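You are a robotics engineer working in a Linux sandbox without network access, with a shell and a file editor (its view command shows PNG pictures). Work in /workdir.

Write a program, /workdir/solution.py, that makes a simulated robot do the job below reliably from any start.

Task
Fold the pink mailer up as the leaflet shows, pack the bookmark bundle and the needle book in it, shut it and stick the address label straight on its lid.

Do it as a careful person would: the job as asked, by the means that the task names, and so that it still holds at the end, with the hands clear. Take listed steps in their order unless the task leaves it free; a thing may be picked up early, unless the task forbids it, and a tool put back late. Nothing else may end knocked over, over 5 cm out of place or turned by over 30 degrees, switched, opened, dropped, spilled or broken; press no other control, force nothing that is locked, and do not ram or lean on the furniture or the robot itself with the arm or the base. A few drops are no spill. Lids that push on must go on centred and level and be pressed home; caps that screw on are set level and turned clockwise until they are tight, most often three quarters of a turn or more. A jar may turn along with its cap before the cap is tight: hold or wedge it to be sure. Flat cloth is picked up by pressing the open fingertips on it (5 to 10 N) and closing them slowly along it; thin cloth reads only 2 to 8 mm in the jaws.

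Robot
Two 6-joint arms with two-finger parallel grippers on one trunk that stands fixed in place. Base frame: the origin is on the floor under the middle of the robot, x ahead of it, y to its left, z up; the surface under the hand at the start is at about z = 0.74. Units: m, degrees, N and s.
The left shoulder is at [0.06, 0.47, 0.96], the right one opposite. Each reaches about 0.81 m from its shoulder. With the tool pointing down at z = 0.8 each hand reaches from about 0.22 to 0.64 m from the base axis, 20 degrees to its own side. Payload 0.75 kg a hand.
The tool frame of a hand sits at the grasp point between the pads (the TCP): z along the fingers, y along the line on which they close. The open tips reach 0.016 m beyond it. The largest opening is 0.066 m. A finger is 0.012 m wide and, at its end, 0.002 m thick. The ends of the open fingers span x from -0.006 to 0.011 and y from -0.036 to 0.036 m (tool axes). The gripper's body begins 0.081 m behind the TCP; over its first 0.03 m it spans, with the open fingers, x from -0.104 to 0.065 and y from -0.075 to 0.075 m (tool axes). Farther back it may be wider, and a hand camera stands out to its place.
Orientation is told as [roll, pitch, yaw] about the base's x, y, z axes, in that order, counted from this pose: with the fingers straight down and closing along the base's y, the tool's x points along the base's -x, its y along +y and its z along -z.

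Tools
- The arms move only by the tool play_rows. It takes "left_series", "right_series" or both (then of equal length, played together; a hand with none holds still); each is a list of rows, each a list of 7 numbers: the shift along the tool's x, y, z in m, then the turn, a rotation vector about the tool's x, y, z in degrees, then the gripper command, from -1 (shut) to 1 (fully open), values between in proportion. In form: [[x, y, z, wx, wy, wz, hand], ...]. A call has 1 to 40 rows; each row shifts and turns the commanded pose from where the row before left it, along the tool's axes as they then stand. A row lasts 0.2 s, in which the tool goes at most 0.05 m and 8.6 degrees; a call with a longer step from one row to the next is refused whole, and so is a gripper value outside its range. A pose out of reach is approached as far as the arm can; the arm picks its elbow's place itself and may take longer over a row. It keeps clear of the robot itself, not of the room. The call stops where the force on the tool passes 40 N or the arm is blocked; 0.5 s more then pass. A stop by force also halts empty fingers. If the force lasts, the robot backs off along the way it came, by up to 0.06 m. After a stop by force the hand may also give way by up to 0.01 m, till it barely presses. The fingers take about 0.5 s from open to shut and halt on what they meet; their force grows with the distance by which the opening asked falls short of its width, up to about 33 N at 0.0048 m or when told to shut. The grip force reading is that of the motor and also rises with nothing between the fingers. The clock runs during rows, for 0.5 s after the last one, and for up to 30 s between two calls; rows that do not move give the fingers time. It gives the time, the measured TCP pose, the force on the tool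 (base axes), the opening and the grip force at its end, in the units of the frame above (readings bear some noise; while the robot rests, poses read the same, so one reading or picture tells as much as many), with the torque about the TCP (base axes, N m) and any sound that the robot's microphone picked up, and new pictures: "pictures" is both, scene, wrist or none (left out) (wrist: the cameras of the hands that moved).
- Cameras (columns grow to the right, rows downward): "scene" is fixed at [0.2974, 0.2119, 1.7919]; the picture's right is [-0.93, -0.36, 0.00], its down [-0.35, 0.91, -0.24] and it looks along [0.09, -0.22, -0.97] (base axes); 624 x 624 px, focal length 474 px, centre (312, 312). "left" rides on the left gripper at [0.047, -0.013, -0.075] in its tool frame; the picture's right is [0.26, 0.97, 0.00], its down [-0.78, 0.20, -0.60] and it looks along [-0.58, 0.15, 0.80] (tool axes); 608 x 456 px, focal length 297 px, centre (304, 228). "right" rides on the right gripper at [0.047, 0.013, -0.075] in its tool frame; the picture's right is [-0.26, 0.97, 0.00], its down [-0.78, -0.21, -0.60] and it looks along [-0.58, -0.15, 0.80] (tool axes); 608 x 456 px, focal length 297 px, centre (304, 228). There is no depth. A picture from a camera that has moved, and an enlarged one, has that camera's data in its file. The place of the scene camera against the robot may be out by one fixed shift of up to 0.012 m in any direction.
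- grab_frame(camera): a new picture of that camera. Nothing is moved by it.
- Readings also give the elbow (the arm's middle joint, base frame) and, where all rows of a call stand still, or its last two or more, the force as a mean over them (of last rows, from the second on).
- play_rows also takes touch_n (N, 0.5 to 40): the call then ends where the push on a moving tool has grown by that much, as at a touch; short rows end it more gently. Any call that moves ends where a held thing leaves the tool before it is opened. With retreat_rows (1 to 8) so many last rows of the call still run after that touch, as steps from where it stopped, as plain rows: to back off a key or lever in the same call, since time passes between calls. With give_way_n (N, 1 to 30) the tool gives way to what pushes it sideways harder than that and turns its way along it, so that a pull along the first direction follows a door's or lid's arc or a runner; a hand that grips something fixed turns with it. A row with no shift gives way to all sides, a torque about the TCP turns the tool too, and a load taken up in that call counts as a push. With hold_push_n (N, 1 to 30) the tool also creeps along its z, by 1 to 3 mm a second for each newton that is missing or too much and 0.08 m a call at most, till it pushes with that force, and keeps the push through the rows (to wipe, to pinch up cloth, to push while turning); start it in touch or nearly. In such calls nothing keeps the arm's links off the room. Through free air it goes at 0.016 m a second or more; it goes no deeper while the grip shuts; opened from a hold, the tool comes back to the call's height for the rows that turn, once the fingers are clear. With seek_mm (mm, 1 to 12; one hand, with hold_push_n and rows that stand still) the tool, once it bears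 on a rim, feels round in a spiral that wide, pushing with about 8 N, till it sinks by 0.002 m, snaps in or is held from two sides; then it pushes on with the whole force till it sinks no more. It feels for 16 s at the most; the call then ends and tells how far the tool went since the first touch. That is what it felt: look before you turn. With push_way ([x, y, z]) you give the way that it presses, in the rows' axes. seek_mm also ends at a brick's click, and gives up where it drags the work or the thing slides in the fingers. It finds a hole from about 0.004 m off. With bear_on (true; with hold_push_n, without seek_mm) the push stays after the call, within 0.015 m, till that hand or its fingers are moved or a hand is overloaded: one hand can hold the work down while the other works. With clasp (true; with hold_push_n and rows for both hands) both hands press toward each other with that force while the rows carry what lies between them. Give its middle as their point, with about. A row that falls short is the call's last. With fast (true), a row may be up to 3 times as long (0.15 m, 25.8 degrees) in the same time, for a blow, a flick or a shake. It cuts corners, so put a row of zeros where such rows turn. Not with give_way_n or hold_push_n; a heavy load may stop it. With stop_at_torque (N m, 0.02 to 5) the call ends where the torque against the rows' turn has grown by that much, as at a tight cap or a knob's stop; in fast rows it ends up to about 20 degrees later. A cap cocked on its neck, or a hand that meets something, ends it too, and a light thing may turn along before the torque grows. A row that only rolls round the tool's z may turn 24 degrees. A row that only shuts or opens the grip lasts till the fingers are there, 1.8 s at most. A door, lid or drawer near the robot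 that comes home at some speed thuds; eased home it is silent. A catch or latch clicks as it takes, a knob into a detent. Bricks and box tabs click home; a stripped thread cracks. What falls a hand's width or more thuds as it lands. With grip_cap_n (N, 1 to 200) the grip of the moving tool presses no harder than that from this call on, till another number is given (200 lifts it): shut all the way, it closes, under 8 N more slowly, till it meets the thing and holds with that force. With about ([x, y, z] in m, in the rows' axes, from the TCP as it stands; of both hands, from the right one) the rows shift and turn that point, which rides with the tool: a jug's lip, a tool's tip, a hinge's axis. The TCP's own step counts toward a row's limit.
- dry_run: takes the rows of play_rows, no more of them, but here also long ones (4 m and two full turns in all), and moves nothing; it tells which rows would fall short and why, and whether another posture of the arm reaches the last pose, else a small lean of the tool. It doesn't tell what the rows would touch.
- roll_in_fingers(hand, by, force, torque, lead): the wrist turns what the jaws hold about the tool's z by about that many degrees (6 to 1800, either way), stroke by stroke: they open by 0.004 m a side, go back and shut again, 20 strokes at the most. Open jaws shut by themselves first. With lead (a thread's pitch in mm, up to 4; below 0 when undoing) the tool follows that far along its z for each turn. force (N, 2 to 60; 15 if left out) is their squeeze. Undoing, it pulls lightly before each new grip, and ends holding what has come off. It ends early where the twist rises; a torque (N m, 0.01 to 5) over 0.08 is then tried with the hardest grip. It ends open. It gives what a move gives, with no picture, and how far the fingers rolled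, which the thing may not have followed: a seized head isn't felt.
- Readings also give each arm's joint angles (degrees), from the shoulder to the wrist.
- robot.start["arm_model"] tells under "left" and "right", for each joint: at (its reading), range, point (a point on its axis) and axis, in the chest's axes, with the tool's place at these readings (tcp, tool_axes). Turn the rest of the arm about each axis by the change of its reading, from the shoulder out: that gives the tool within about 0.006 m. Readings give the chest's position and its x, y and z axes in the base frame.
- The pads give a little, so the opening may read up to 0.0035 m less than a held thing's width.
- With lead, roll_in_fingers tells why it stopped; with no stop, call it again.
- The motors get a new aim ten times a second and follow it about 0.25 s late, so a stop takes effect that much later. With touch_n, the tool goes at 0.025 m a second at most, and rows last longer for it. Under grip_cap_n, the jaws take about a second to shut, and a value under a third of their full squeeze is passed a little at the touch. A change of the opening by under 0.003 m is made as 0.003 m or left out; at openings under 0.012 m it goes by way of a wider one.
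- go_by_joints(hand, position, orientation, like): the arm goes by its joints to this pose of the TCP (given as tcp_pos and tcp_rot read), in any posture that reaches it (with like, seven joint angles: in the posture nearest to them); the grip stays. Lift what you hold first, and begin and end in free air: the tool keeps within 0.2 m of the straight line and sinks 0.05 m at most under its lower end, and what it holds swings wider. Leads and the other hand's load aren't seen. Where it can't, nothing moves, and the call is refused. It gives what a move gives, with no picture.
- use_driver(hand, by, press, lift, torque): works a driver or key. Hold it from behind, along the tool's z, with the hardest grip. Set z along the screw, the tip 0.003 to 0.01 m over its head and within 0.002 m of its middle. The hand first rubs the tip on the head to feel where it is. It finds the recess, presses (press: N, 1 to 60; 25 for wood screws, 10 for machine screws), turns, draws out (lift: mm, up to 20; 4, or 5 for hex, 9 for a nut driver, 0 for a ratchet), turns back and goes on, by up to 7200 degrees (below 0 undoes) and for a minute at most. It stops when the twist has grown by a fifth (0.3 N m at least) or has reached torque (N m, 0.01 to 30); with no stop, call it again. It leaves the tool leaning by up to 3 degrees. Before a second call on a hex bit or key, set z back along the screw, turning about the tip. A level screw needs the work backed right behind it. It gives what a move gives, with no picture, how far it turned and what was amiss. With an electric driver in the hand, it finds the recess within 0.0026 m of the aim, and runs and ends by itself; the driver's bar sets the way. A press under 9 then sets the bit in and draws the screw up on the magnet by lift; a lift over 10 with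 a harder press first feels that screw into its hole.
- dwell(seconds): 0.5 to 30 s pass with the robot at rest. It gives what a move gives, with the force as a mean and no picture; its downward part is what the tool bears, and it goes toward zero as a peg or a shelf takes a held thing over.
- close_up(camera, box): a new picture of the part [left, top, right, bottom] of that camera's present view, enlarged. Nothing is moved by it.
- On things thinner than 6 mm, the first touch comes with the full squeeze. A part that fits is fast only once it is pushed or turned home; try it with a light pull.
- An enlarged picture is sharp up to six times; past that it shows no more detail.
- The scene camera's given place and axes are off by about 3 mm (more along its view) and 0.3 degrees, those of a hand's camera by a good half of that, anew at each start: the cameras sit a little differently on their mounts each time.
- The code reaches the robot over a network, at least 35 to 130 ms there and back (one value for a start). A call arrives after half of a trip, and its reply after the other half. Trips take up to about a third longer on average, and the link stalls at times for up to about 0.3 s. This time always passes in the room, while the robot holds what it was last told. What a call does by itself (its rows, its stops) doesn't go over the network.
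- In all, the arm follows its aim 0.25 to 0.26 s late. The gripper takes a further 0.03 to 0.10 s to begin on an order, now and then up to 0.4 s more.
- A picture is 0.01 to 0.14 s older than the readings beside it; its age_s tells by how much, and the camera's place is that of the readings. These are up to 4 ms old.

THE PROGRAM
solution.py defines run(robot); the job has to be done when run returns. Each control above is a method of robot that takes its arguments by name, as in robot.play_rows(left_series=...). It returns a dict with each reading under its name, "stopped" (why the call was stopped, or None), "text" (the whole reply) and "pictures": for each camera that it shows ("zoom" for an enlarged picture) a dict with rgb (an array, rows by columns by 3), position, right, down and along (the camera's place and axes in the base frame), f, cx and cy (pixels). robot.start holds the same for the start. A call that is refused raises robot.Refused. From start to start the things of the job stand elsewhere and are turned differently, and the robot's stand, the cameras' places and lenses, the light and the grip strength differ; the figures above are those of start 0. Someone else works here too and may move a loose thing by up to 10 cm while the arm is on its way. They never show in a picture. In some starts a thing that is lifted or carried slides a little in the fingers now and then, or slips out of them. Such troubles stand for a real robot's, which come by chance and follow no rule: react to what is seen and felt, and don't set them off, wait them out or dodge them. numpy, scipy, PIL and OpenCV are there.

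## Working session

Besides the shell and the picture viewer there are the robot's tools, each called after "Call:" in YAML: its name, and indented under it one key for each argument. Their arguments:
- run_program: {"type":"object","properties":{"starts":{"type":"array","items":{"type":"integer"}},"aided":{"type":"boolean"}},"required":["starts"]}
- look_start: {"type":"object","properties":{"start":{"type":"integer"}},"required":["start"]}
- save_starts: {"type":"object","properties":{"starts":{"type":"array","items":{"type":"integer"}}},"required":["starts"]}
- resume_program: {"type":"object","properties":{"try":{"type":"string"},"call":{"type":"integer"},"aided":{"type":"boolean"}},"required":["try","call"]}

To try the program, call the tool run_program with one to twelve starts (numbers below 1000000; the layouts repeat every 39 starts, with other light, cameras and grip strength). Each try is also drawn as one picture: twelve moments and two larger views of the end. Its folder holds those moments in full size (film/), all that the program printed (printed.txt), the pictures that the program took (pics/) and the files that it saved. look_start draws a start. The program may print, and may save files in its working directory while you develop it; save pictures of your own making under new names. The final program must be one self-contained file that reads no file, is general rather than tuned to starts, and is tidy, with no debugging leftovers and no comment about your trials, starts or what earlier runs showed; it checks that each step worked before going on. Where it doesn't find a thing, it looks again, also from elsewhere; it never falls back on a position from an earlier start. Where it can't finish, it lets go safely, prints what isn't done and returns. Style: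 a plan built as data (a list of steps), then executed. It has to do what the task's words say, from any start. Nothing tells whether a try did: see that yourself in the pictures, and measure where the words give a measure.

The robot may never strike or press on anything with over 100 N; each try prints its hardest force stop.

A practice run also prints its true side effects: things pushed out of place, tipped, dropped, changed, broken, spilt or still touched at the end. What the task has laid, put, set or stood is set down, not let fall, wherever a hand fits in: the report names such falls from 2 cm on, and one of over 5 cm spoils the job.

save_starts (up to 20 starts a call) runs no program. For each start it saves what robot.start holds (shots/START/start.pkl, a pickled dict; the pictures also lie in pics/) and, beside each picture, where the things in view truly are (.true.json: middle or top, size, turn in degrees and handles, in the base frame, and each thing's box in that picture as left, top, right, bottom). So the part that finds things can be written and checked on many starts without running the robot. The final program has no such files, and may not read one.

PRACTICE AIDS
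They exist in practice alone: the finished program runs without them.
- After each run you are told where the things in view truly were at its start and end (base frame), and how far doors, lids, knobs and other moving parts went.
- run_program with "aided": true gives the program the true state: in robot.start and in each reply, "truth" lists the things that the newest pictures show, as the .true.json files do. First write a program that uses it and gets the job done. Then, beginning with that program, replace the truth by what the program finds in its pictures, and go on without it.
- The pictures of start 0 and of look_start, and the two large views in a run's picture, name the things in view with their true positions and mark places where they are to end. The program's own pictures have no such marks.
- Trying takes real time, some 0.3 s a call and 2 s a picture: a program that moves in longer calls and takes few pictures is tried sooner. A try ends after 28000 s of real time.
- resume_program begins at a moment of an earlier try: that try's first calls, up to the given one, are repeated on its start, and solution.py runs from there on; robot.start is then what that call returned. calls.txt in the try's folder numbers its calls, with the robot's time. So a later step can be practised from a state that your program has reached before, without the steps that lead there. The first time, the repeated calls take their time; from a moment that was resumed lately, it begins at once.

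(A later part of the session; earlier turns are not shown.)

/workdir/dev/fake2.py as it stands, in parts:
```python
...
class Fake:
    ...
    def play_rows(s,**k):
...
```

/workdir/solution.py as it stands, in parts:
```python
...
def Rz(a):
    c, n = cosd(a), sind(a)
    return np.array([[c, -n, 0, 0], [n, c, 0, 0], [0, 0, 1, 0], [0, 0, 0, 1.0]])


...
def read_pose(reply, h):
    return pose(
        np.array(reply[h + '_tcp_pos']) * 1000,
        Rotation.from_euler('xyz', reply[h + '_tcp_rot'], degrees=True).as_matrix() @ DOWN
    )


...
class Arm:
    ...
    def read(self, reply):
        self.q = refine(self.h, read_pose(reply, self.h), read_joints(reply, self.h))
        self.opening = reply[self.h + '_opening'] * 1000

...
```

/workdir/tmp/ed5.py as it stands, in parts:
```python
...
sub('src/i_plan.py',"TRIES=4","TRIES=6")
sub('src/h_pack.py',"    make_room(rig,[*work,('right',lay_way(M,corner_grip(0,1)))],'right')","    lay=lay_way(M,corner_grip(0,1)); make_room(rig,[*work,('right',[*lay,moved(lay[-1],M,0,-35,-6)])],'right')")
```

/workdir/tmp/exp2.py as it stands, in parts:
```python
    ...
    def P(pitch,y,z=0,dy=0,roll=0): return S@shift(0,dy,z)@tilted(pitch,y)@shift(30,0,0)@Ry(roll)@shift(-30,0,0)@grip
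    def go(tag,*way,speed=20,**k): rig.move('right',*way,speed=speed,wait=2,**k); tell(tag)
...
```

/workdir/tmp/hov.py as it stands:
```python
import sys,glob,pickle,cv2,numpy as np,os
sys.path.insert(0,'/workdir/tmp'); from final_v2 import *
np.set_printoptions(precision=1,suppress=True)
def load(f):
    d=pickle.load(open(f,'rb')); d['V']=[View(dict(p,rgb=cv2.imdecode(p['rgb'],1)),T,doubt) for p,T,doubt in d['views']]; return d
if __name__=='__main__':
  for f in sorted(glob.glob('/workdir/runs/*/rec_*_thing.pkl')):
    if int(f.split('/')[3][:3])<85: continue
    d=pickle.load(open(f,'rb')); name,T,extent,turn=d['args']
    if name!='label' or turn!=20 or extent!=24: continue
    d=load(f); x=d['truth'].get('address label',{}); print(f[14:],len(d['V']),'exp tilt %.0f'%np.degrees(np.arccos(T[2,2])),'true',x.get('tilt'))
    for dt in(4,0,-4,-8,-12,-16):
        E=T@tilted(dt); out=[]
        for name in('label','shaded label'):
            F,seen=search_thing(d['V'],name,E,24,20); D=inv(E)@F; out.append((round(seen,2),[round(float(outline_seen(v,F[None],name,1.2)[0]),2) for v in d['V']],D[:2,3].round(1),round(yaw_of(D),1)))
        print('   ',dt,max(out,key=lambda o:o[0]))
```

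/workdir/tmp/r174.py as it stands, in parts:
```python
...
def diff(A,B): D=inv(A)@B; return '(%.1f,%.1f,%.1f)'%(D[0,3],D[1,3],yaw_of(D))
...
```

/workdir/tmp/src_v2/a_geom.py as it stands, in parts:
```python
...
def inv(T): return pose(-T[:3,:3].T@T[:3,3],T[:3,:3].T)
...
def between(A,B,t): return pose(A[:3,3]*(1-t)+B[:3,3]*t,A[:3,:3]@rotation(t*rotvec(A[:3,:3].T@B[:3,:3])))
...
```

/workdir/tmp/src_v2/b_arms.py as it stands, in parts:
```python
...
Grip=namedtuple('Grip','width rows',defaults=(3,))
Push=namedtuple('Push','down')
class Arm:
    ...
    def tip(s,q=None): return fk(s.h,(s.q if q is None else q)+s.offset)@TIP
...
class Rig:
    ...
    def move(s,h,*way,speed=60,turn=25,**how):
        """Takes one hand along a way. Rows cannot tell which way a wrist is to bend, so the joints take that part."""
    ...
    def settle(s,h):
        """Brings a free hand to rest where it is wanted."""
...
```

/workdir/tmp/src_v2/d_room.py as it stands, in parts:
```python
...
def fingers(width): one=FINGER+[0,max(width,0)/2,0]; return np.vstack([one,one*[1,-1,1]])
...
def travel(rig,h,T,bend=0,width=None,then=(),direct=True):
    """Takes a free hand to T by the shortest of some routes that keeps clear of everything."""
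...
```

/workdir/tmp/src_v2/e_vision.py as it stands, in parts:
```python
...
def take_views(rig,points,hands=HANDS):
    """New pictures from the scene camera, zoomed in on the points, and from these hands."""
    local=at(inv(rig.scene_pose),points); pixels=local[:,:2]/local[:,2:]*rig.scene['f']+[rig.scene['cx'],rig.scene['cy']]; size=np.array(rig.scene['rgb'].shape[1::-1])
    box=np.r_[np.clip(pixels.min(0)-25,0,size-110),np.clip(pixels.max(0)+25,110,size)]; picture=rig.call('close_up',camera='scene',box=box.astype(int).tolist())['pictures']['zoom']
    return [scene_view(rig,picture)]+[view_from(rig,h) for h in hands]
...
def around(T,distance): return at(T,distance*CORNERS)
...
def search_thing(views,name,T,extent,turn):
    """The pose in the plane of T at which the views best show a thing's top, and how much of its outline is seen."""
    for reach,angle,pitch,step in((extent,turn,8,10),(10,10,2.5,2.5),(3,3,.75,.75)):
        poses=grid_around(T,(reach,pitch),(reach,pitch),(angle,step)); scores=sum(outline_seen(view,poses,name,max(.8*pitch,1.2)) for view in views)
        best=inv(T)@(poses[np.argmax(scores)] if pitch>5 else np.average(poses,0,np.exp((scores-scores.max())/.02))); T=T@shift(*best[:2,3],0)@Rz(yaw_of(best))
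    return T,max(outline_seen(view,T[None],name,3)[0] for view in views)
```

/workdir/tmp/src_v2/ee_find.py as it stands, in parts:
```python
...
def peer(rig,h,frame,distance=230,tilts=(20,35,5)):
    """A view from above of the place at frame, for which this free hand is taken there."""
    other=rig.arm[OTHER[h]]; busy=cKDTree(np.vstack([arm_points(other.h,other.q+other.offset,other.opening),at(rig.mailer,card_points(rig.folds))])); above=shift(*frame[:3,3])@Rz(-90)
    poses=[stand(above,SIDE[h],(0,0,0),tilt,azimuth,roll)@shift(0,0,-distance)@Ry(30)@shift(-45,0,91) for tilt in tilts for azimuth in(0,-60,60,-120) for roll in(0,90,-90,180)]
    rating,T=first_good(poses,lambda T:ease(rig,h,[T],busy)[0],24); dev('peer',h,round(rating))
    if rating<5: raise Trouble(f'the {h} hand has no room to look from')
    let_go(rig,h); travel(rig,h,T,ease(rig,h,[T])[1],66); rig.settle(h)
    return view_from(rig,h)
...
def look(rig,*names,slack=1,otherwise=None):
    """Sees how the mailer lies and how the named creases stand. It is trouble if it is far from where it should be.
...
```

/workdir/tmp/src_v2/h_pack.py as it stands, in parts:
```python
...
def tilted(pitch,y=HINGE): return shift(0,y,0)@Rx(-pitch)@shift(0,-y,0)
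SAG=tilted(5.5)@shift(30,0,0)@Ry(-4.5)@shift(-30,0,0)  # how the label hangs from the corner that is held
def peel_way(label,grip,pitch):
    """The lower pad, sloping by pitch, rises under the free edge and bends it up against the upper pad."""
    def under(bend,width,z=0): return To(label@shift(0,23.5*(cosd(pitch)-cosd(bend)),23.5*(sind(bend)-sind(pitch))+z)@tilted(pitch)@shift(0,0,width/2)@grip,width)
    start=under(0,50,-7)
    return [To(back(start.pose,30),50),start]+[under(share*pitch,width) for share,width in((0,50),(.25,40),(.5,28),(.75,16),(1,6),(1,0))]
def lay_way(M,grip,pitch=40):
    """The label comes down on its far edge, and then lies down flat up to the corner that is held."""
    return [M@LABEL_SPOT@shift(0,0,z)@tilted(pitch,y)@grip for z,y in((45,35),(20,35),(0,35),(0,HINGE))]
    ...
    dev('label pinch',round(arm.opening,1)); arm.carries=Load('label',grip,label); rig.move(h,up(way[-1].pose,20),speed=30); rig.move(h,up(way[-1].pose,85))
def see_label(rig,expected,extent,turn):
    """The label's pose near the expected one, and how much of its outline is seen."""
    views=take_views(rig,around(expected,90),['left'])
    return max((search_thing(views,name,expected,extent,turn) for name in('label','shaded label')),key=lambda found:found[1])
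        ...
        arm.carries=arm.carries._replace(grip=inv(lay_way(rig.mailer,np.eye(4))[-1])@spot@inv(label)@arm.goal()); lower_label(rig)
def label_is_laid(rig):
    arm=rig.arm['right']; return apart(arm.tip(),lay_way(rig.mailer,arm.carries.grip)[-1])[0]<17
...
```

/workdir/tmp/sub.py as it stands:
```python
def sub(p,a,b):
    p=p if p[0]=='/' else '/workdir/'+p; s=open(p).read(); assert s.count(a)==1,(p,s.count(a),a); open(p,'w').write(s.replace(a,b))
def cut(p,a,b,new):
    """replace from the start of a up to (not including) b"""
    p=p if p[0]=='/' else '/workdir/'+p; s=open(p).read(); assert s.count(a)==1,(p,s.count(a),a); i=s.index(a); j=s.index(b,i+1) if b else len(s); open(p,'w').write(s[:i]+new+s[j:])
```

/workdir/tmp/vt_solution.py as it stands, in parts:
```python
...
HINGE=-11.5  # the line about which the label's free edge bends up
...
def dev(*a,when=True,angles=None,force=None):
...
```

```bash
cd /workdir && sed -i "s/if name!='label' or turn!=20 or extent!=24/if 'label' not in name or turn!=20 or extent!=24/; s/<85/<99/" tmp/hov.py && python3 tmp/hov.py 2>&1 | cut -c1-110 | head -200
```

```text
106_start156/rec_0853_thing.pkl 2 exp tilt 46 true 46
    4 (np.float64(0.7), [0.0, 0.68], array([1.4, 4.1]), np.float64(-1.6))
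    0 (np.float64(0.82), [0.0, 0.7], array([1.1, 1.1]), np.float64(-1.7))
    -4 (np.float64(0.82), [0.0, 0.8], array([1.2, 0.2]), np.float64(-2.0))
    -8 (np.float64(0.78), [0.0, 0.62], array([ 0.9, -1.4]), np.float64(-1.0))
    -12 (np.float64(0.65), [0.0, 0.47], array([ 0.5, -3.2]), np.float64(-0.4))
    -16 (np.float64(0.62), [0.0, 0.5], array([ 0.5, -4.3]), np.float64(-0.4))
106_start157/rec_0891_thing.pkl 2 exp tilt 45 true 46
    4 (np.float64(0.8), [0.57, 0.5], array([2.5, 2.3]), np.float64(-5.5))
    0 (np.float64(0.92), [0.88, 0.35], array([2.9, 1.8]), np.float64(-6.7))
    -4 (np.float64(0.68), [0.55, 0.38], array([ 2.8, -3.1]), np.float64(-7.5))
    -8 (np.float64(0.55), [0.5, 0.25], array([3. , 4.2]), np.float64(-7.0))
    -12 (np.float64(0.55), [0.38, 0.47], array([ 1.4, -8.5]), np.float64(-6.6))
    -16 (np.float64(0.52), [0.33, 0.5], array([  1.2, -10.5]), np.float64(-4.1))
106_start159/rec_0796_thing.pkl 2 exp tilt 45 true 47
    4 (np.float64(0.72), [0.23, 0.65], array([0.8, 0.6]), np.float64(-2.3))
    0 (np.float64(0.85), [0.25, 0.75], array([ 1.2, -0.8]), np.float64(-3.7))
    -4 (np.float64(0.92), [0.2, 0.57], array([ 0.9, -1. ]), np.float64(-4.3))
    -8 (np.float64(0.9), [0.23, 0.55], array([ 1.1, -1.1]), np.float64(-4.9))
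    -12 (np.float64(0.8), [0.2, 0.53], array([ 1.1, -2.4]), np.float64(-6.7))
    -16 (np.float64(0.72), [0.15, 0.5], array([ 0.5, -1.3]), np.float64(-3.8))
106_start160/rec_0834_thing.pkl 2 exp tilt 46 true 46
    4 (np.float64(0.78), [0.47, 0.6], array([ 2.5, -0.8]), np.float64(1.6))
    0 (np.float64(0.88), [0.55, 0.65], array([ 2.5, -3.4]), np.float64(0.8))
    -4 (np.float64(0.78), [0.33, 0.47], array([ 2.6, -6.8]), np.float64(-0.8))
    -8 (np.float64(0.6), [0.28, 0.38], array([ 3.6, -7.4]), np.float64(-3.9))
    -12 (np.float64(0.55), [0.15, 0.5], array([ 2. , -9.9]), np.float64(0.0))
    -16 (np.float64(0.55), [0.12, 0.53], array([  1.9, -11.5]), np.float64(2.0))
106_start162/rec_0866_thing.pkl 2 exp tilt 46 true 46
    4 (np.float64(0.9), [0.47, 0.72], array([2.5, 2.5]), np.float64(-3.3))
    0 (np.float64(0.9), [0.53, 0.9], array([2.8, 0.9]), np.float64(-4.9))
    -4 (np.float64(0.92), [0.42, 0.72], array([ 2.9, -0.4]), np.float64(-5.0))
    -8 (np.float64(0.75), [0.28, 0.65], array([ 2.6, -2.5]), np.float64(-5.0))
    -12 (np.float64(0.68), [0.17, 0.5], array([ 2.7, -3.4]), np.float64(-4.4))
    -16 (np.float64(0.65), [0.17, 0.53], array([ 3. , -4.8]), np.float64(-4.4))
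106_start163/rec_0817_thing.pkl 2 exp tilt 45 true 46
    4 (np.float64(0.68), [0.57, 0.57], array([6.2, 1.1]), np.float64(-2.1))
    0 (np.float64(0.95), [0.85, 0.82], array([5.9, 2.8]), np.float64(-0.6))
    -4 (np.float64(0.95), [0.65, 0.62], array([5.5, 0.7]), np.float64(0.7))
    -8 (np.float64(0.68), [0.62, 0.55], array([ 5.4, -2.5]), np.float64(0.9))
    -12 (np.float64(0.68), [0.47, 0.6], array([ 5.4, -4.4]), np.float64(1.5))
    -16 (np.float64(0.65), [0.47, 0.47], array([ 5.7, -6.2]), np.float64(0.2))
106_start165/rec_0844_thing.pkl 2 exp tilt 46 true 46
    4 (np.float64(0.65), [0.28, 0.47], array([-0.8,  9. ]), np.float64(0.6))
    0 (np.float64(0.92), [0.3, 0.47], array([-0.4,  5.3]), np.float64(0.2))
    -4 (np.float64(0.9), [0.4, 0.55], array([-0.3,  1.9]), np.float64(0.5))
    -8 (np.float64(0.68), [0.3, 0.6], array([-0.1, -1.8]), np.float64(1.0))
    -12 (np.float64(0.65), [0.2, 0.4], array([-0.3, -5.1]), np.float64(0.3))
    -16 (np.float64(0.55), [0.15, 0.53], array([ 0.2, -6.2]), np.float64(-0.2))
106_start166/rec_0812_thing.pkl 2 exp tilt 46 true 46
    4 (np.float64(0.92), [0.05, 0.82], array([-2.4, -2.6]), np.float64(-3.5))
    0 (np.float64(0.92), [0.07, 0.88], array([-2.8, -3.7]), np.float64(-4.4))
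    -4 (np.float64(0.92), [0.0, 0.57], array([-2.9, -4.8]), np.float64(-4.1))
    -8 (np.float64(0.82), [0.2, 0.57], array([-2.8, -6.1]), np.float64(-5.3))
    -12 (np.float64(0.52), [0.1, 0.38], array([-2.6, -8.9]), np.float64(-8.0))
    -16 (np.float64(0.45), [0.07, 0.35], array([ 0.2, -9.4]), np.float64(-14.8))
106_start168/rec_0820_thing.pkl 2 exp tilt 46 true 46
    4 (np.float64(0.88), [0.45, 0.72], array([-1. ,  0.8]), np.float64(-1.7))
    0 (np.float64(0.9), [0.62, 0.82], array([-1.4, -1.7]), np.float64(-1.9))
    -4 (np.float64(0.9), [0.53, 0.7], array([-1.5, -2.9]), np.float64(-1.9))
    -8 (np.float64(0.88), [0.4, 0.47], array([-0.9, -3.4]), np.float64(-2.8))
    -12 (np.float64(0.72), [0.45, 0.42], array([-1.3, -5.3]), np.float64(-4.6))
    -16 (np.float64(0.65), [0.4, 0.28], array([-1.3, -7.2]), np.float64(-4.2))
106_start169/rec_0843_thing.pkl 2 exp tilt 45 true 46
    4 (np.float64(0.72), [0.4, 0.7], array([1.9, 8.9]), np.float64(-5.1))
    0 (np.float64(0.95), [0.6, 0.8], array([1.8, 5.4]), np.float64(-3.2))
    -4 (np.float64(0.72), [0.5, 0.7], array([1. , 1.7]), np.float64(-3.3))
    -8 (np.float64(0.68), [0.45, 0.68], array([ 0.9, -1.4]), np.float64(-2.4))
    -12 (np.float64(0.65), [0.33, 0.53], array([ 0.8, -3.4]), np.float64(-1.7))
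    -16 (np.float64(0.57), [0.33, 0.6], array([ 1. , -5.5]), np.float64(-1.8))
106_start171/rec_0809_thing.pkl 2 exp tilt 46 true 45
    4 (np.float64(0.78), [0.53, 0.57], array([0.7, 3.3]), np.float64(-2.8))
    0 (np.float64(0.95), [0.45, 0.75], array([0.8, 3. ]), np.float64(-1.7))
    -4 (np.float64(0.92), [0.57, 0.72], array([0.7, 2.9]), np.float64(-2.1))
    -8 (np.float64(0.8), [0.47, 0.57], array([0.6, 0.4]), np.float64(-1.0))
    -12 (np.float64(0.78), [0.28, 0.3], array([0.6, 1.5]), np.float64(-0.9))
    -16 (np.float64(0.6), [0.28, 0.42], array([ 0.1, -2.4]), np.float64(0.3))
106_start172/rec_0825_thing.pkl 2 exp tilt 46 true 46
    4 (np.float64(0.62), [0.47, 0.4], array([1.2, 7.7]), np.float64(1.3))
    0 (np.float64(0.92), [0.55, 0.8], array([1.7, 3.1]), np.float64(1.1))
    -4 (np.float64(0.7), [0.47, 0.62], array([ 1.8, -0.8]), np.float64(-0.6))
    -8 (np.float64(0.62), [0.33, 0.5], array([ 1.4, -5. ]), np.float64(-0.0))
    -12 (np.float64(0.57), [0.1, 0.35], array([ 1.2, -7.6]), np.float64(1.5))
    -16 (np.float64(0.45), [0.33, 0.2], array([ 2. , -9.7]), np.float64(-5.0))
108_start174/rec_0814_thing.pkl 2 exp tilt 46 true 46
    4 (np.float64(0.68), [0.1, 0.57], array([-2.5,  4.2]), np.float64(-1.8))
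    0 (np.float64(0.9), [0.15, 0.75], array([-3.2, -1.4]), np.float64(-0.7))
    -4 (np.float64(0.8), [0.12, 0.53], array([-3.2, -3. ]), np.float64(0.1))
    -8 (np.float64(0.55), [0.12, 0.53], array([-3.2, -6.6]), np.float64(0.5))
    -12 (np.float64(0.5), [0.15, 0.5], array([-3.4,  2. ]), np.float64(2.0))
    -16 (np.float64(0.48), [0.12, 0.42], array([-3.5,  2.1]), np.float64(-0.3))
108_start181/rec_0872_thing.pkl 2 exp tilt 46 true 33
    4 (np.float64(0.65), [0.45, 0.6], array([0.7, 5.9]), np.float64(0.1))
    0 (np.float64(0.72), [0.53, 0.38], array([ 0.9, 22.6]), np.float64(0.5))
    -4 (np.float64(0.75), [0.45, 0.65], array([1.2, 1.7]), np.float64(-0.5))
    -8 (np.float64(0.9), [0.4, 0.65], array([ 1. , -0.7]), np.float64(0.1))
    -12 (np.float64(0.9), [0.42, 0.88], array([ 1.1, -1.7]), np.float64(-0.1))
    -16 (np.float64(0.9), [0.6, 0.85], array([ 1.2, -1.7]), np.float64(-0.0))
108_start190/rec_0874_thing.pkl 2 exp tilt 46 true 46
    4 (np.float64(0.62), [0.5, 0.5], array([0. , 1.5]), np.float64(-1.9))
    0 (np.float64(0.9), [0.72, 0.78], array([0.3, 3.6]), np.float64(-1.3))
    -4 (np.float64(0.85), [0.47, 0.57], array([0.3, 2.5]), np.float64(-2.0))
    -8 (np.float64(0.65), [0.42, 0.5], array([-0.3, -2.6]), np.float64(-2.1))
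    -12 (np.float64(0.55), [0.35, 0.3], array([0.4, 6.3]), np.float64(-1.4))
    -16 (np.float64(0.57), [0.3, 0.35], array([-0.3, -4.6]), np.float64(-2.2))
```

```bash
cd /workdir && python3 tmp/exp2.py <<'EOF'
go('20',P(28,35,20,roll=8),free=True)
go('0',P(28,35,0,roll=8))
for t in(.25,.5,.75,1): go(str(t),between(P(28,35,0,roll=8),P(40,HINGE),t))
go('push',Push(5),Grip(0,2))
go('rest',Push(0))
EOF
```

```text
(no output)
```

Call:
resume_program:
  try: "107_start174"
  call: 825
  aided: true

```text
start 174: the program ran to its end; ended at 1145 s after 19 calls; force stops 0; side effects: order label is still touched; picture: runs/114_start174/film.png
truly, at the start (base frame, m): pink mailer middle [0.384, -0.012, 0.741], turned -114.0 degrees; bookmark bundle middle [0.578, 0.332, 0.753], turned -114.0 degrees; pink mailer inside top [0.388, -0.013, 0.743], turned -114.0 degrees; needle book middle [0.484, 0.378, 0.753], turned -120.0 degrees; address label middle [0.388, -0.38, 0.815], turned -71.0 degrees; pink mailer left inner wall middle [0.459, 0.158, 0.741], turned to -0.0 degrees (shut 90.0, open 0.0); pink mailer left wall top middle [0.446, 0.129, 0.741], turned to -0.0 degrees (shut 90.0, open 0.0); pink mailer left front ear middle [0.356, 0.121, 0.741], turned to -0.0 degrees (shut 90.0, open 0.0); pink mailer left outer wall middle [0.433, 0.098, 0.741], turned to -0.0 degrees (shut 90.0, open 0.0); pink mailer right front ear middle [0.267, -0.08, 0.741], turned to -0.0 degrees (shut 90.0, open 0.0); pink mailer left back ear middle [0.501, 0.057, 0.741], turned to 0.0 degrees (shut 90.0, open 0.0); pink mailer right outer wall middle [0.335, -0.122, 0.741], turned to -0.0 degrees (shut 90.0, open 0.0); pink mailer right wall top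 middle [0.322, -0.152, 0.741], turned to -0.0 degrees (shut 90.0, open 0.0); pink mailer front wall middle [0.31, 0.021, 0.741], turned to 0.0 degrees (shut 90.0, open 0.0); white order tray middle [0.529, 0.356, 0.746], turned -116.0 degrees; pink mailer right inner wall middle [0.309, -0.181, 0.741], turned to -0.0 degrees (shut 90.0, open 0.0)
truly, at the end (base frame, m): pink mailer middle [0.368, 0.04, 0.741], turned -80.0 degrees; address label middle [0.371, 0.016, 0.806], turned -81.0 degrees; pink mailer right wall top middle [0.383, -0.047, 0.8], turned to 90.9 degrees (shut 90.0, open 0.0); pink mailer right lid wing middle [0.382, -0.037, 0.777], turned to 92.9 degrees (shut 90.0, open 0.0); pink mailer right inner wall middle [0.382, -0.043, 0.772], turned to 88.4 degrees (shut 90.0, open 0.0); pink mailer lid middle [0.368, 0.04, 0.798], turned to 91.5 degrees (shut 90.0, open 0.0); pink mailer right outer wall middle [0.383, -0.05, 0.771], turned to 89.5 degrees (shut 90.0, open 0.0); pink mailer tuck flap middle [0.319, 0.031, 0.77], turned to 88.0 degrees (shut 90.0, open 0.0); pink mailer front wall middle [0.316, 0.031, 0.771], turned to 89.3 degrees (shut 90.0, open 0.0); pink mailer back wall middle [0.418, 0.049, 0.771], turned to 91.2 degrees (shut 90.0, open 0.0); pink mailer left lid wing middle [0.355, 0.116, 0.777], turned to 94.9 degrees (shut 90.0, open 0.0); pink mailer left wall top middle [0.352, 0.126, 0.8], turned to 93.1 degrees (shut 90.0, open 0.0); pink mailer left inner wall middle [0.353, 0.122, 0.771], turned to 86.1 degrees (shut 90.0, open 0.0); pink mailer left front ear middle [0.323, 0.121, 0.77], turned to 89.4 degrees (shut 90.0, open 0.0); pink mailer left outer wall middle [0.352, 0.129, 0.771], turned to 89.5 degrees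 (shut 90.0, open 0.0); label feeder middle [0.435, -0.364, 0.777], turned -70.0 degrees
truly, parts that move: pink mailer left inner wall turns from 90 (shut) to 0 (open) degrees: -0 at the start, -0 to 86.1 on the way, 86.1 at the end; pink mailer left wall top turns from 90 (shut) to 0 (open) degrees: -0 at the start, -0 to 93.2 on the way, 93.1 at the end; pink mailer left front ear turns from 90 (shut) to 0 (open) degrees: -0 at the start, -0 to 89.4 on the way, 89.4 at the end; pink mailer left outer wall turns from 90 (shut) to 0 (open) degrees: -0 at the start, -0 to 89.5 on the way, 89.5 at the end; pink mailer right front ear turns from 90 (shut) to 0 (open) degrees: -0 at the start, -0 to -0 on the way, -0 at the end; pink mailer left back ear turns from 90 (shut) to 0 (open) degrees: 0 at the start, 0 to 0 on the way, 0 at the end; pink mailer right outer wall turns from 90 (shut) to 0 (open) degrees: -0 at the start, -0 to 89.5 on the way, 89.5 at the end; pink mailer right wall top turns from 90 (shut) to 0 (open) degrees: -0 at the start, -0 to 90.9 on the way, 90.9 at the end
hover tip [ 52.6  -7.  115.5] lag [0. 0. 0.] label [ 22.9   9.2 103. ] yaw -5.0 tilt 48 open 0.0
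20 tip [ 55.1 -15.  104.3] lag [0.9 2.8 1.1] label [25.2  4.7 99. ] yaw -8.0 tilt 39 open 0.0
0 tip [ 52.9 -13.9  86.2] lag [ 0.2  0.4 -0.8] label [23.9  9.  86. ] yaw -10.0 tilt 36 open 0.0
0.25 tip [ 53.  -15.2  80. ] lag [0.4 0.6 0.4] label [24.7  7.8 83. ] yaw -11.0 tilt 37 open 0.0
0.5 tip [ 52.3 -16.2  76.6] lag [ 0.5 -0.1 -1.1] label [25.5  6.7 84. ] yaw -15.0 tilt 40 open 0.0
0.75 tip [ 50.4 -15.8  72.3] lag [-0.7 -2.3 -1.8] label [21.7  2.3 71. ] yaw -2.0 tilt 11 open 0.0
1 tip [ 52.8 -19.   65.1] lag [1.  0.4 0.5] label [23.2 -1.  67. ] yaw -1.0 tilt 0 open 0.0
push tip [ 53.  -19.3  63.8] lag [1.3 0.7 1.7] label [24.2 -1.2 65. ] yaw -1.0 tilt 3 open 0.0
rest tip [ 53.  -19.3  63.8] lag [1.3 0.7 1.7] label [24.2 -1.2 65. ] yaw -1.0 tilt 3 open 0.0
```

```bash
cd /workdir && sed -n 818,850p runs/107_start174/calls.txt | cut -c1-200
```

```text
818 1127.5 s grab_frame
819 1127.6 s close_up
820 1127.8 s grab_frame
821 1129.2 s play_rows
822 1130.2 s play_rows
823 1130.2 s close_up
824 1130.3 s grab_frame
825 1131.3 s play_rows
826 1135.1 s play_rows
827 1135.1 s close_up
828 1135.2 s grab_frame
829 1135.4 s close_up
830 1135.5 s grab_frame
831 1135.6 s close_up
832 1135.7 s grab_frame
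833 1138.4 s play_rows
834 1139.4 s play_rows
835 1139.4 s close_up
836 1139.5 s grab_frame
837 1140.4 s play_rows
838 1144.2 s play_rows
839 1144.2 s close_up
840 1144.3 s grab_frame
841 1144.5 s close_up
842 1144.6 s grab_frame
843 1146.2 s play_rows
844 1154.3 s play_rows
845 1157.9 s play_rows
846 1161.5 s play_rows
847 1165.2 s play_rows
848 1169.7 s play_rows
849 1172.0 s play_rows
850 1173.4 s play_rows
```

```bash
cd /workdir && cat > tmp/exp3.py <<'EOF'
import sys
body=open('/workdir/tmp/final_v2.py').read()
open('/workdir/solution.py','w').write(body+f'''
def run(robot):
    last=[robot.start]
    def tell(tag):
        r=robot.grab_frame(camera='left'); t={{x['name']:x for x in r['truth']}}; L,B=t['address label'],t['pink mailer'] if 'pink mailer' in t else dict(centre=[.367,.039,.741],yaw=-80)
        print(tag,'tcp',last[0]['right_tcp_pos'],last[0]['right_tcp_rot'],'F',last[0]['right_contact_force'],'label',(Rz(-B['yaw'])[:3,:3]@(np.array(L['centre'])-B['centre'])*1000).round(1),'yaw',round(L['yaw']-B['yaw'],1),'tilt',L.get('tilt'))
    def step(d):
        R=read_pose(last[0],'right')[:3,:3]; v=R.T@Rz(-80)[:3,:3]@np.array(d)/1000
        last[0]=robot.play_rows(right_series=[[*v,0,0,0,-1],[0,0,0,0,0,0,-1]]); tell(str(d))
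    tell('start')
'''+''.join('    '+l+'\n' for l in sys.stdin.read().splitlines()))
EOF
python3 tmp/exp3.py <<'EOF'
for _ in range(6): step((0,0,-2))
robot.close_up(camera='left',box=[100,50,500,350])
EOF
```

```text
(no output)
```

Call:
resume_program:
  try: "107_start174"
  call: 826
  aided: true

```text
start 174: the program ran to its end; ended at 1141 s after 14 calls; force stops 0; side effects: order label is still touched; picture: runs/115_start174/film.png
truly, at the start (base frame, m): pink mailer middle [0.384, -0.012, 0.741], turned -114.0 degrees; bookmark bundle middle [0.578, 0.332, 0.753], turned -114.0 degrees; pink mailer inside top [0.388, -0.013, 0.743], turned -114.0 degrees; needle book middle [0.484, 0.378, 0.753], turned -120.0 degrees; address label middle [0.388, -0.38, 0.815], turned -71.0 degrees; pink mailer left inner wall middle [0.459, 0.158, 0.741], turned to -0.0 degrees (shut 90.0, open 0.0); pink mailer left wall top middle [0.446, 0.129, 0.741], turned to -0.0 degrees (shut 90.0, open 0.0); pink mailer left front ear middle [0.356, 0.121, 0.741], turned to -0.0 degrees (shut 90.0, open 0.0); pink mailer left outer wall middle [0.433, 0.098, 0.741], turned to -0.0 degrees (shut 90.0, open 0.0); pink mailer right front ear middle [0.267, -0.08, 0.741], turned to -0.0 degrees (shut 90.0, open 0.0); pink mailer left back ear middle [0.501, 0.057, 0.741], turned to 0.0 degrees (shut 90.0, open 0.0); pink mailer right outer wall middle [0.335, -0.122, 0.741], turned to -0.0 degrees (shut 90.0, open 0.0); pink mailer right wall top middle [0.322, -0.152, 0.741], turned to -0.0 degrees (shut 90.0, open 0.0); pink mailer front wall middle [0.31, 0.021, 0.741], turned to 0.0 degrees (shut 90.0, open 0.0); white order tray middle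 [0.529, 0.356, 0.746], turned -116.0 degrees; pink mailer right inner wall middle [0.309, -0.181, 0.741], turned to -0.0 degrees (shut 90.0, open 0.0)
truly, at the end (base frame, m): pink mailer middle [0.367, 0.04, 0.741], turned -80.0 degrees; address label middle [0.372, 0.018, 0.806], turned -81.0 degrees; pink mailer right wall top middle [0.382, -0.047, 0.8], turned to 90.9 degrees (shut 90.0, open 0.0); pink mailer right lid wing middle [0.382, -0.038, 0.777], turned to 92.9 degrees (shut 90.0, open 0.0); pink mailer lid middle [0.368, 0.04, 0.798], turned to 91.5 degrees (shut 90.0, open 0.0); pink mailer right inner wall middle [0.382, -0.043, 0.772], turned to 88.4 degrees (shut 90.0, open 0.0); pink mailer right outer wall middle [0.383, -0.05, 0.771], turned to 89.5 degrees (shut 90.0, open 0.0); pink mailer tuck flap middle [0.319, 0.031, 0.77], turned to 88.1 degrees (shut 90.0, open 0.0); pink mailer front wall middle [0.316, 0.031, 0.771], turned to 89.3 degrees (shut 90.0, open 0.0); pink mailer back wall middle [0.418, 0.048, 0.771], turned to 91.2 degrees (shut 90.0, open 0.0); pink mailer left lid wing middle [0.355, 0.116, 0.777], turned to 94.9 degrees (shut 90.0, open 0.0); pink mailer left wall top middle [0.352, 0.126, 0.8], turned to 93.2 degrees (shut 90.0, open 0.0); pink mailer left inner wall middle [0.353, 0.122, 0.771], turned to 86.1 degrees (shut 90.0, open 0.0); pink mailer left outer wall middle [0.352, 0.129, 0.771], turned to 89.5 degrees (shut 90.0, open 0.0); label feeder middle [0.435, -0.364, 0.777], turned -70.0 degrees; white order tray middle [0.528, 0.356, 0.746], turned -116.0 degrees
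truly, parts that move: pink mailer left inner wall turns from 90 (shut) to 0 (open) degrees: -0 at the start, -0 to 86.1 on the way, 86.1 at the end; pink mailer left wall top turns from 90 (shut) to 0 (open) degrees: -0 at the start, -0 to 93.2 on the way, 93.2 at the end; pink mailer left front ear turns from 90 (shut) to 0 (open) degrees: -0 at the start, -0 to -0 on the way, -0 at the end; pink mailer left outer wall turns from 90 (shut) to 0 (open) degrees: -0 at the start, -0 to 89.5 on the way, 89.5 at the end; pink mailer right front ear turns from 90 (shut) to 0 (open) degrees: -0 at the start, -0 to 89.5 on the way, 89.5 at the end; pink mailer left back ear turns from 90 (shut) to 0 (open) degrees: 0 at the start, 0 to 0 on the way, 0 at the end; pink mailer right outer wall turns from 90 (shut) to 0 (open) degrees: -0 at the start, -0 to 89.5 on the way, 89.5 at the end; pink mailer right wall top turns from 90 (shut) to 0 (open) degrees: -0 at the start, -0 to 90.9 on the way, 90.9 at the end
start tcp [0.3427, -0.0247, 0.8289] [52.6, -10.2, -97.3] F [-1.2, 1.0, 9.4] label [24.7  7.8 83. ] yaw -16.0 tilt 42
(0, 0, -2) tcp [0.3412, -0.0257, 0.822] [52.2, -10.6, -97.2] F [-0.3, 1.3, 2.7] label [21.5  1.3 70. ] yaw 0.0 tilt 8
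(0, 0, -2) tcp [0.3406, -0.0261, 0.8186] [52.1, -10.8, -97.2] F [-0.7, -2.2, 4.6] label [22.5  1.1 68. ] yaw -1.0 tilt 4
(0, 0, -2) tcp [0.3403, -0.0266, 0.8156] [52.1, -10.9, -97.2] F [-0.9, -6.6, 5.1] label [22.5  1.1 65. ] yaw -1.0 tilt 3
(0, 0, -2) tcp [0.3404, -0.0265, 0.8155] [52.1, -10.8, -97.3] F [-3.2, -8.1, 7.2] label [22.5  1.1 65. ] yaw -1.0 tilt 3
(0, 0, -2) tcp [0.3406, -0.0262, 0.8154] [52.3, -10.7, -97.3] F [-3.6, -11.4, 8.7] label [22.5  1.1 65. ] yaw -1.0 tilt 3
(0, 0, -2) tcp [0.3409, -0.0261, 0.8155] [52.4, -10.6, -97.4] F [-3.6, -7.4, 9.1] label [23.5  0.9 65. ] yaw -1.0 tilt 3
```

```bash
cd /workdir && python3 - <<'EOF'
import sys; sys.path.insert(0,'tmp')
from sub import sub
p='src/h_pack.py'; s=open(p).read()
a=s.index("def see_label("); b=s.index("def label_is_laid(")
new='''def see_label(rig,expected,extent,turn,hangs=(np.eye(4),)):
    """The label's pose near the expected one, and how much of its outline is seen. The first way to hang is the likeliest."""
    views=take_views(rig,around(expected,90),['left'])
    found=[(*search_thing(views,name,expected@hang,extent,turn),hang) for hang in hangs for name in('label','shaded label')]
    label,seen,hang=max(found,key=lambda fit:fit[1]+.1*(fit[2] is hangs[0])); dev('hang',[round(fit[1],2) for fit in found])
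    return label@inv(hang),seen
def label_is_held(rig):
    """Brings the label over the lid, where the other hand sees how it lies in the fingers."""
    h='right'; arm=rig.arm[h]
    if not arm.carries: return False
    way=lay_way(rig.mailer,arm.carries.grip); travel(rig,h,way[0]); rig.settle(h); expected=arm.tip()@inv(arm.carries.grip)
    peer(rig,'left',expected@SAG); label,seen=see_label(rig,expected,24,20,HANGS); dev('label held',round(seen,2),diff(expected,label))
    if seen>.55: arm.carries=arm.carries._replace(grip=inv(label)@arm.tip())
    if seen<.3: arm.carries=None
    return arm.carries is not None
def lay_label(rig):
    """Lowers the label onto the lid. It may stay propped on its far edge till a light push lays it flat."""
    h='right'; grip=rig.arm[h].carries.grip; look(rig,slack=10); rig.move(h,*lay_way(rig.mailer,grip)[:2],free=True); rig.settle(h); look(rig)
    way=lay_way(rig.mailer,grip); rig.move(h,way[1],free=True); rig.move(h,*way[2:],Push(7),Grip(0,3),Push(0),speed=20,wait=2); dev('label laid',force=h)
'''
s=s[:a]+new+s[b:]
s=s.replace("def peel_way(","HANGS=[SAG@tilted(-curl) for curl in(0,6,12)]  # peeling may leave it curled\ndef peel_way(")
open(p,'w').write(s)
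EOF
grep -n "lower_label" src/*.py; python3 build.py quiet; cat tr.sh
```

```text
# sh tr.sh RUN : troubles of each start
for d in /workdir/runs/$1_start*; do echo "=== ${d##*/} $(tail -1 $d/log.txt | cut -c1-30) $(grep -c . $d/printed.txt)"; awk '/ == /{step=$4} /tight|NOTE|TROUBLE|stop:|unsettled|astray|unsure|NOT DONE/ && !/held thing/ {k=step $3 $4; if($3=="NOTE")k=step; if(k!=last)print "  step" step, substr($0,1,125); last=k}' $d/log.txt; done
```

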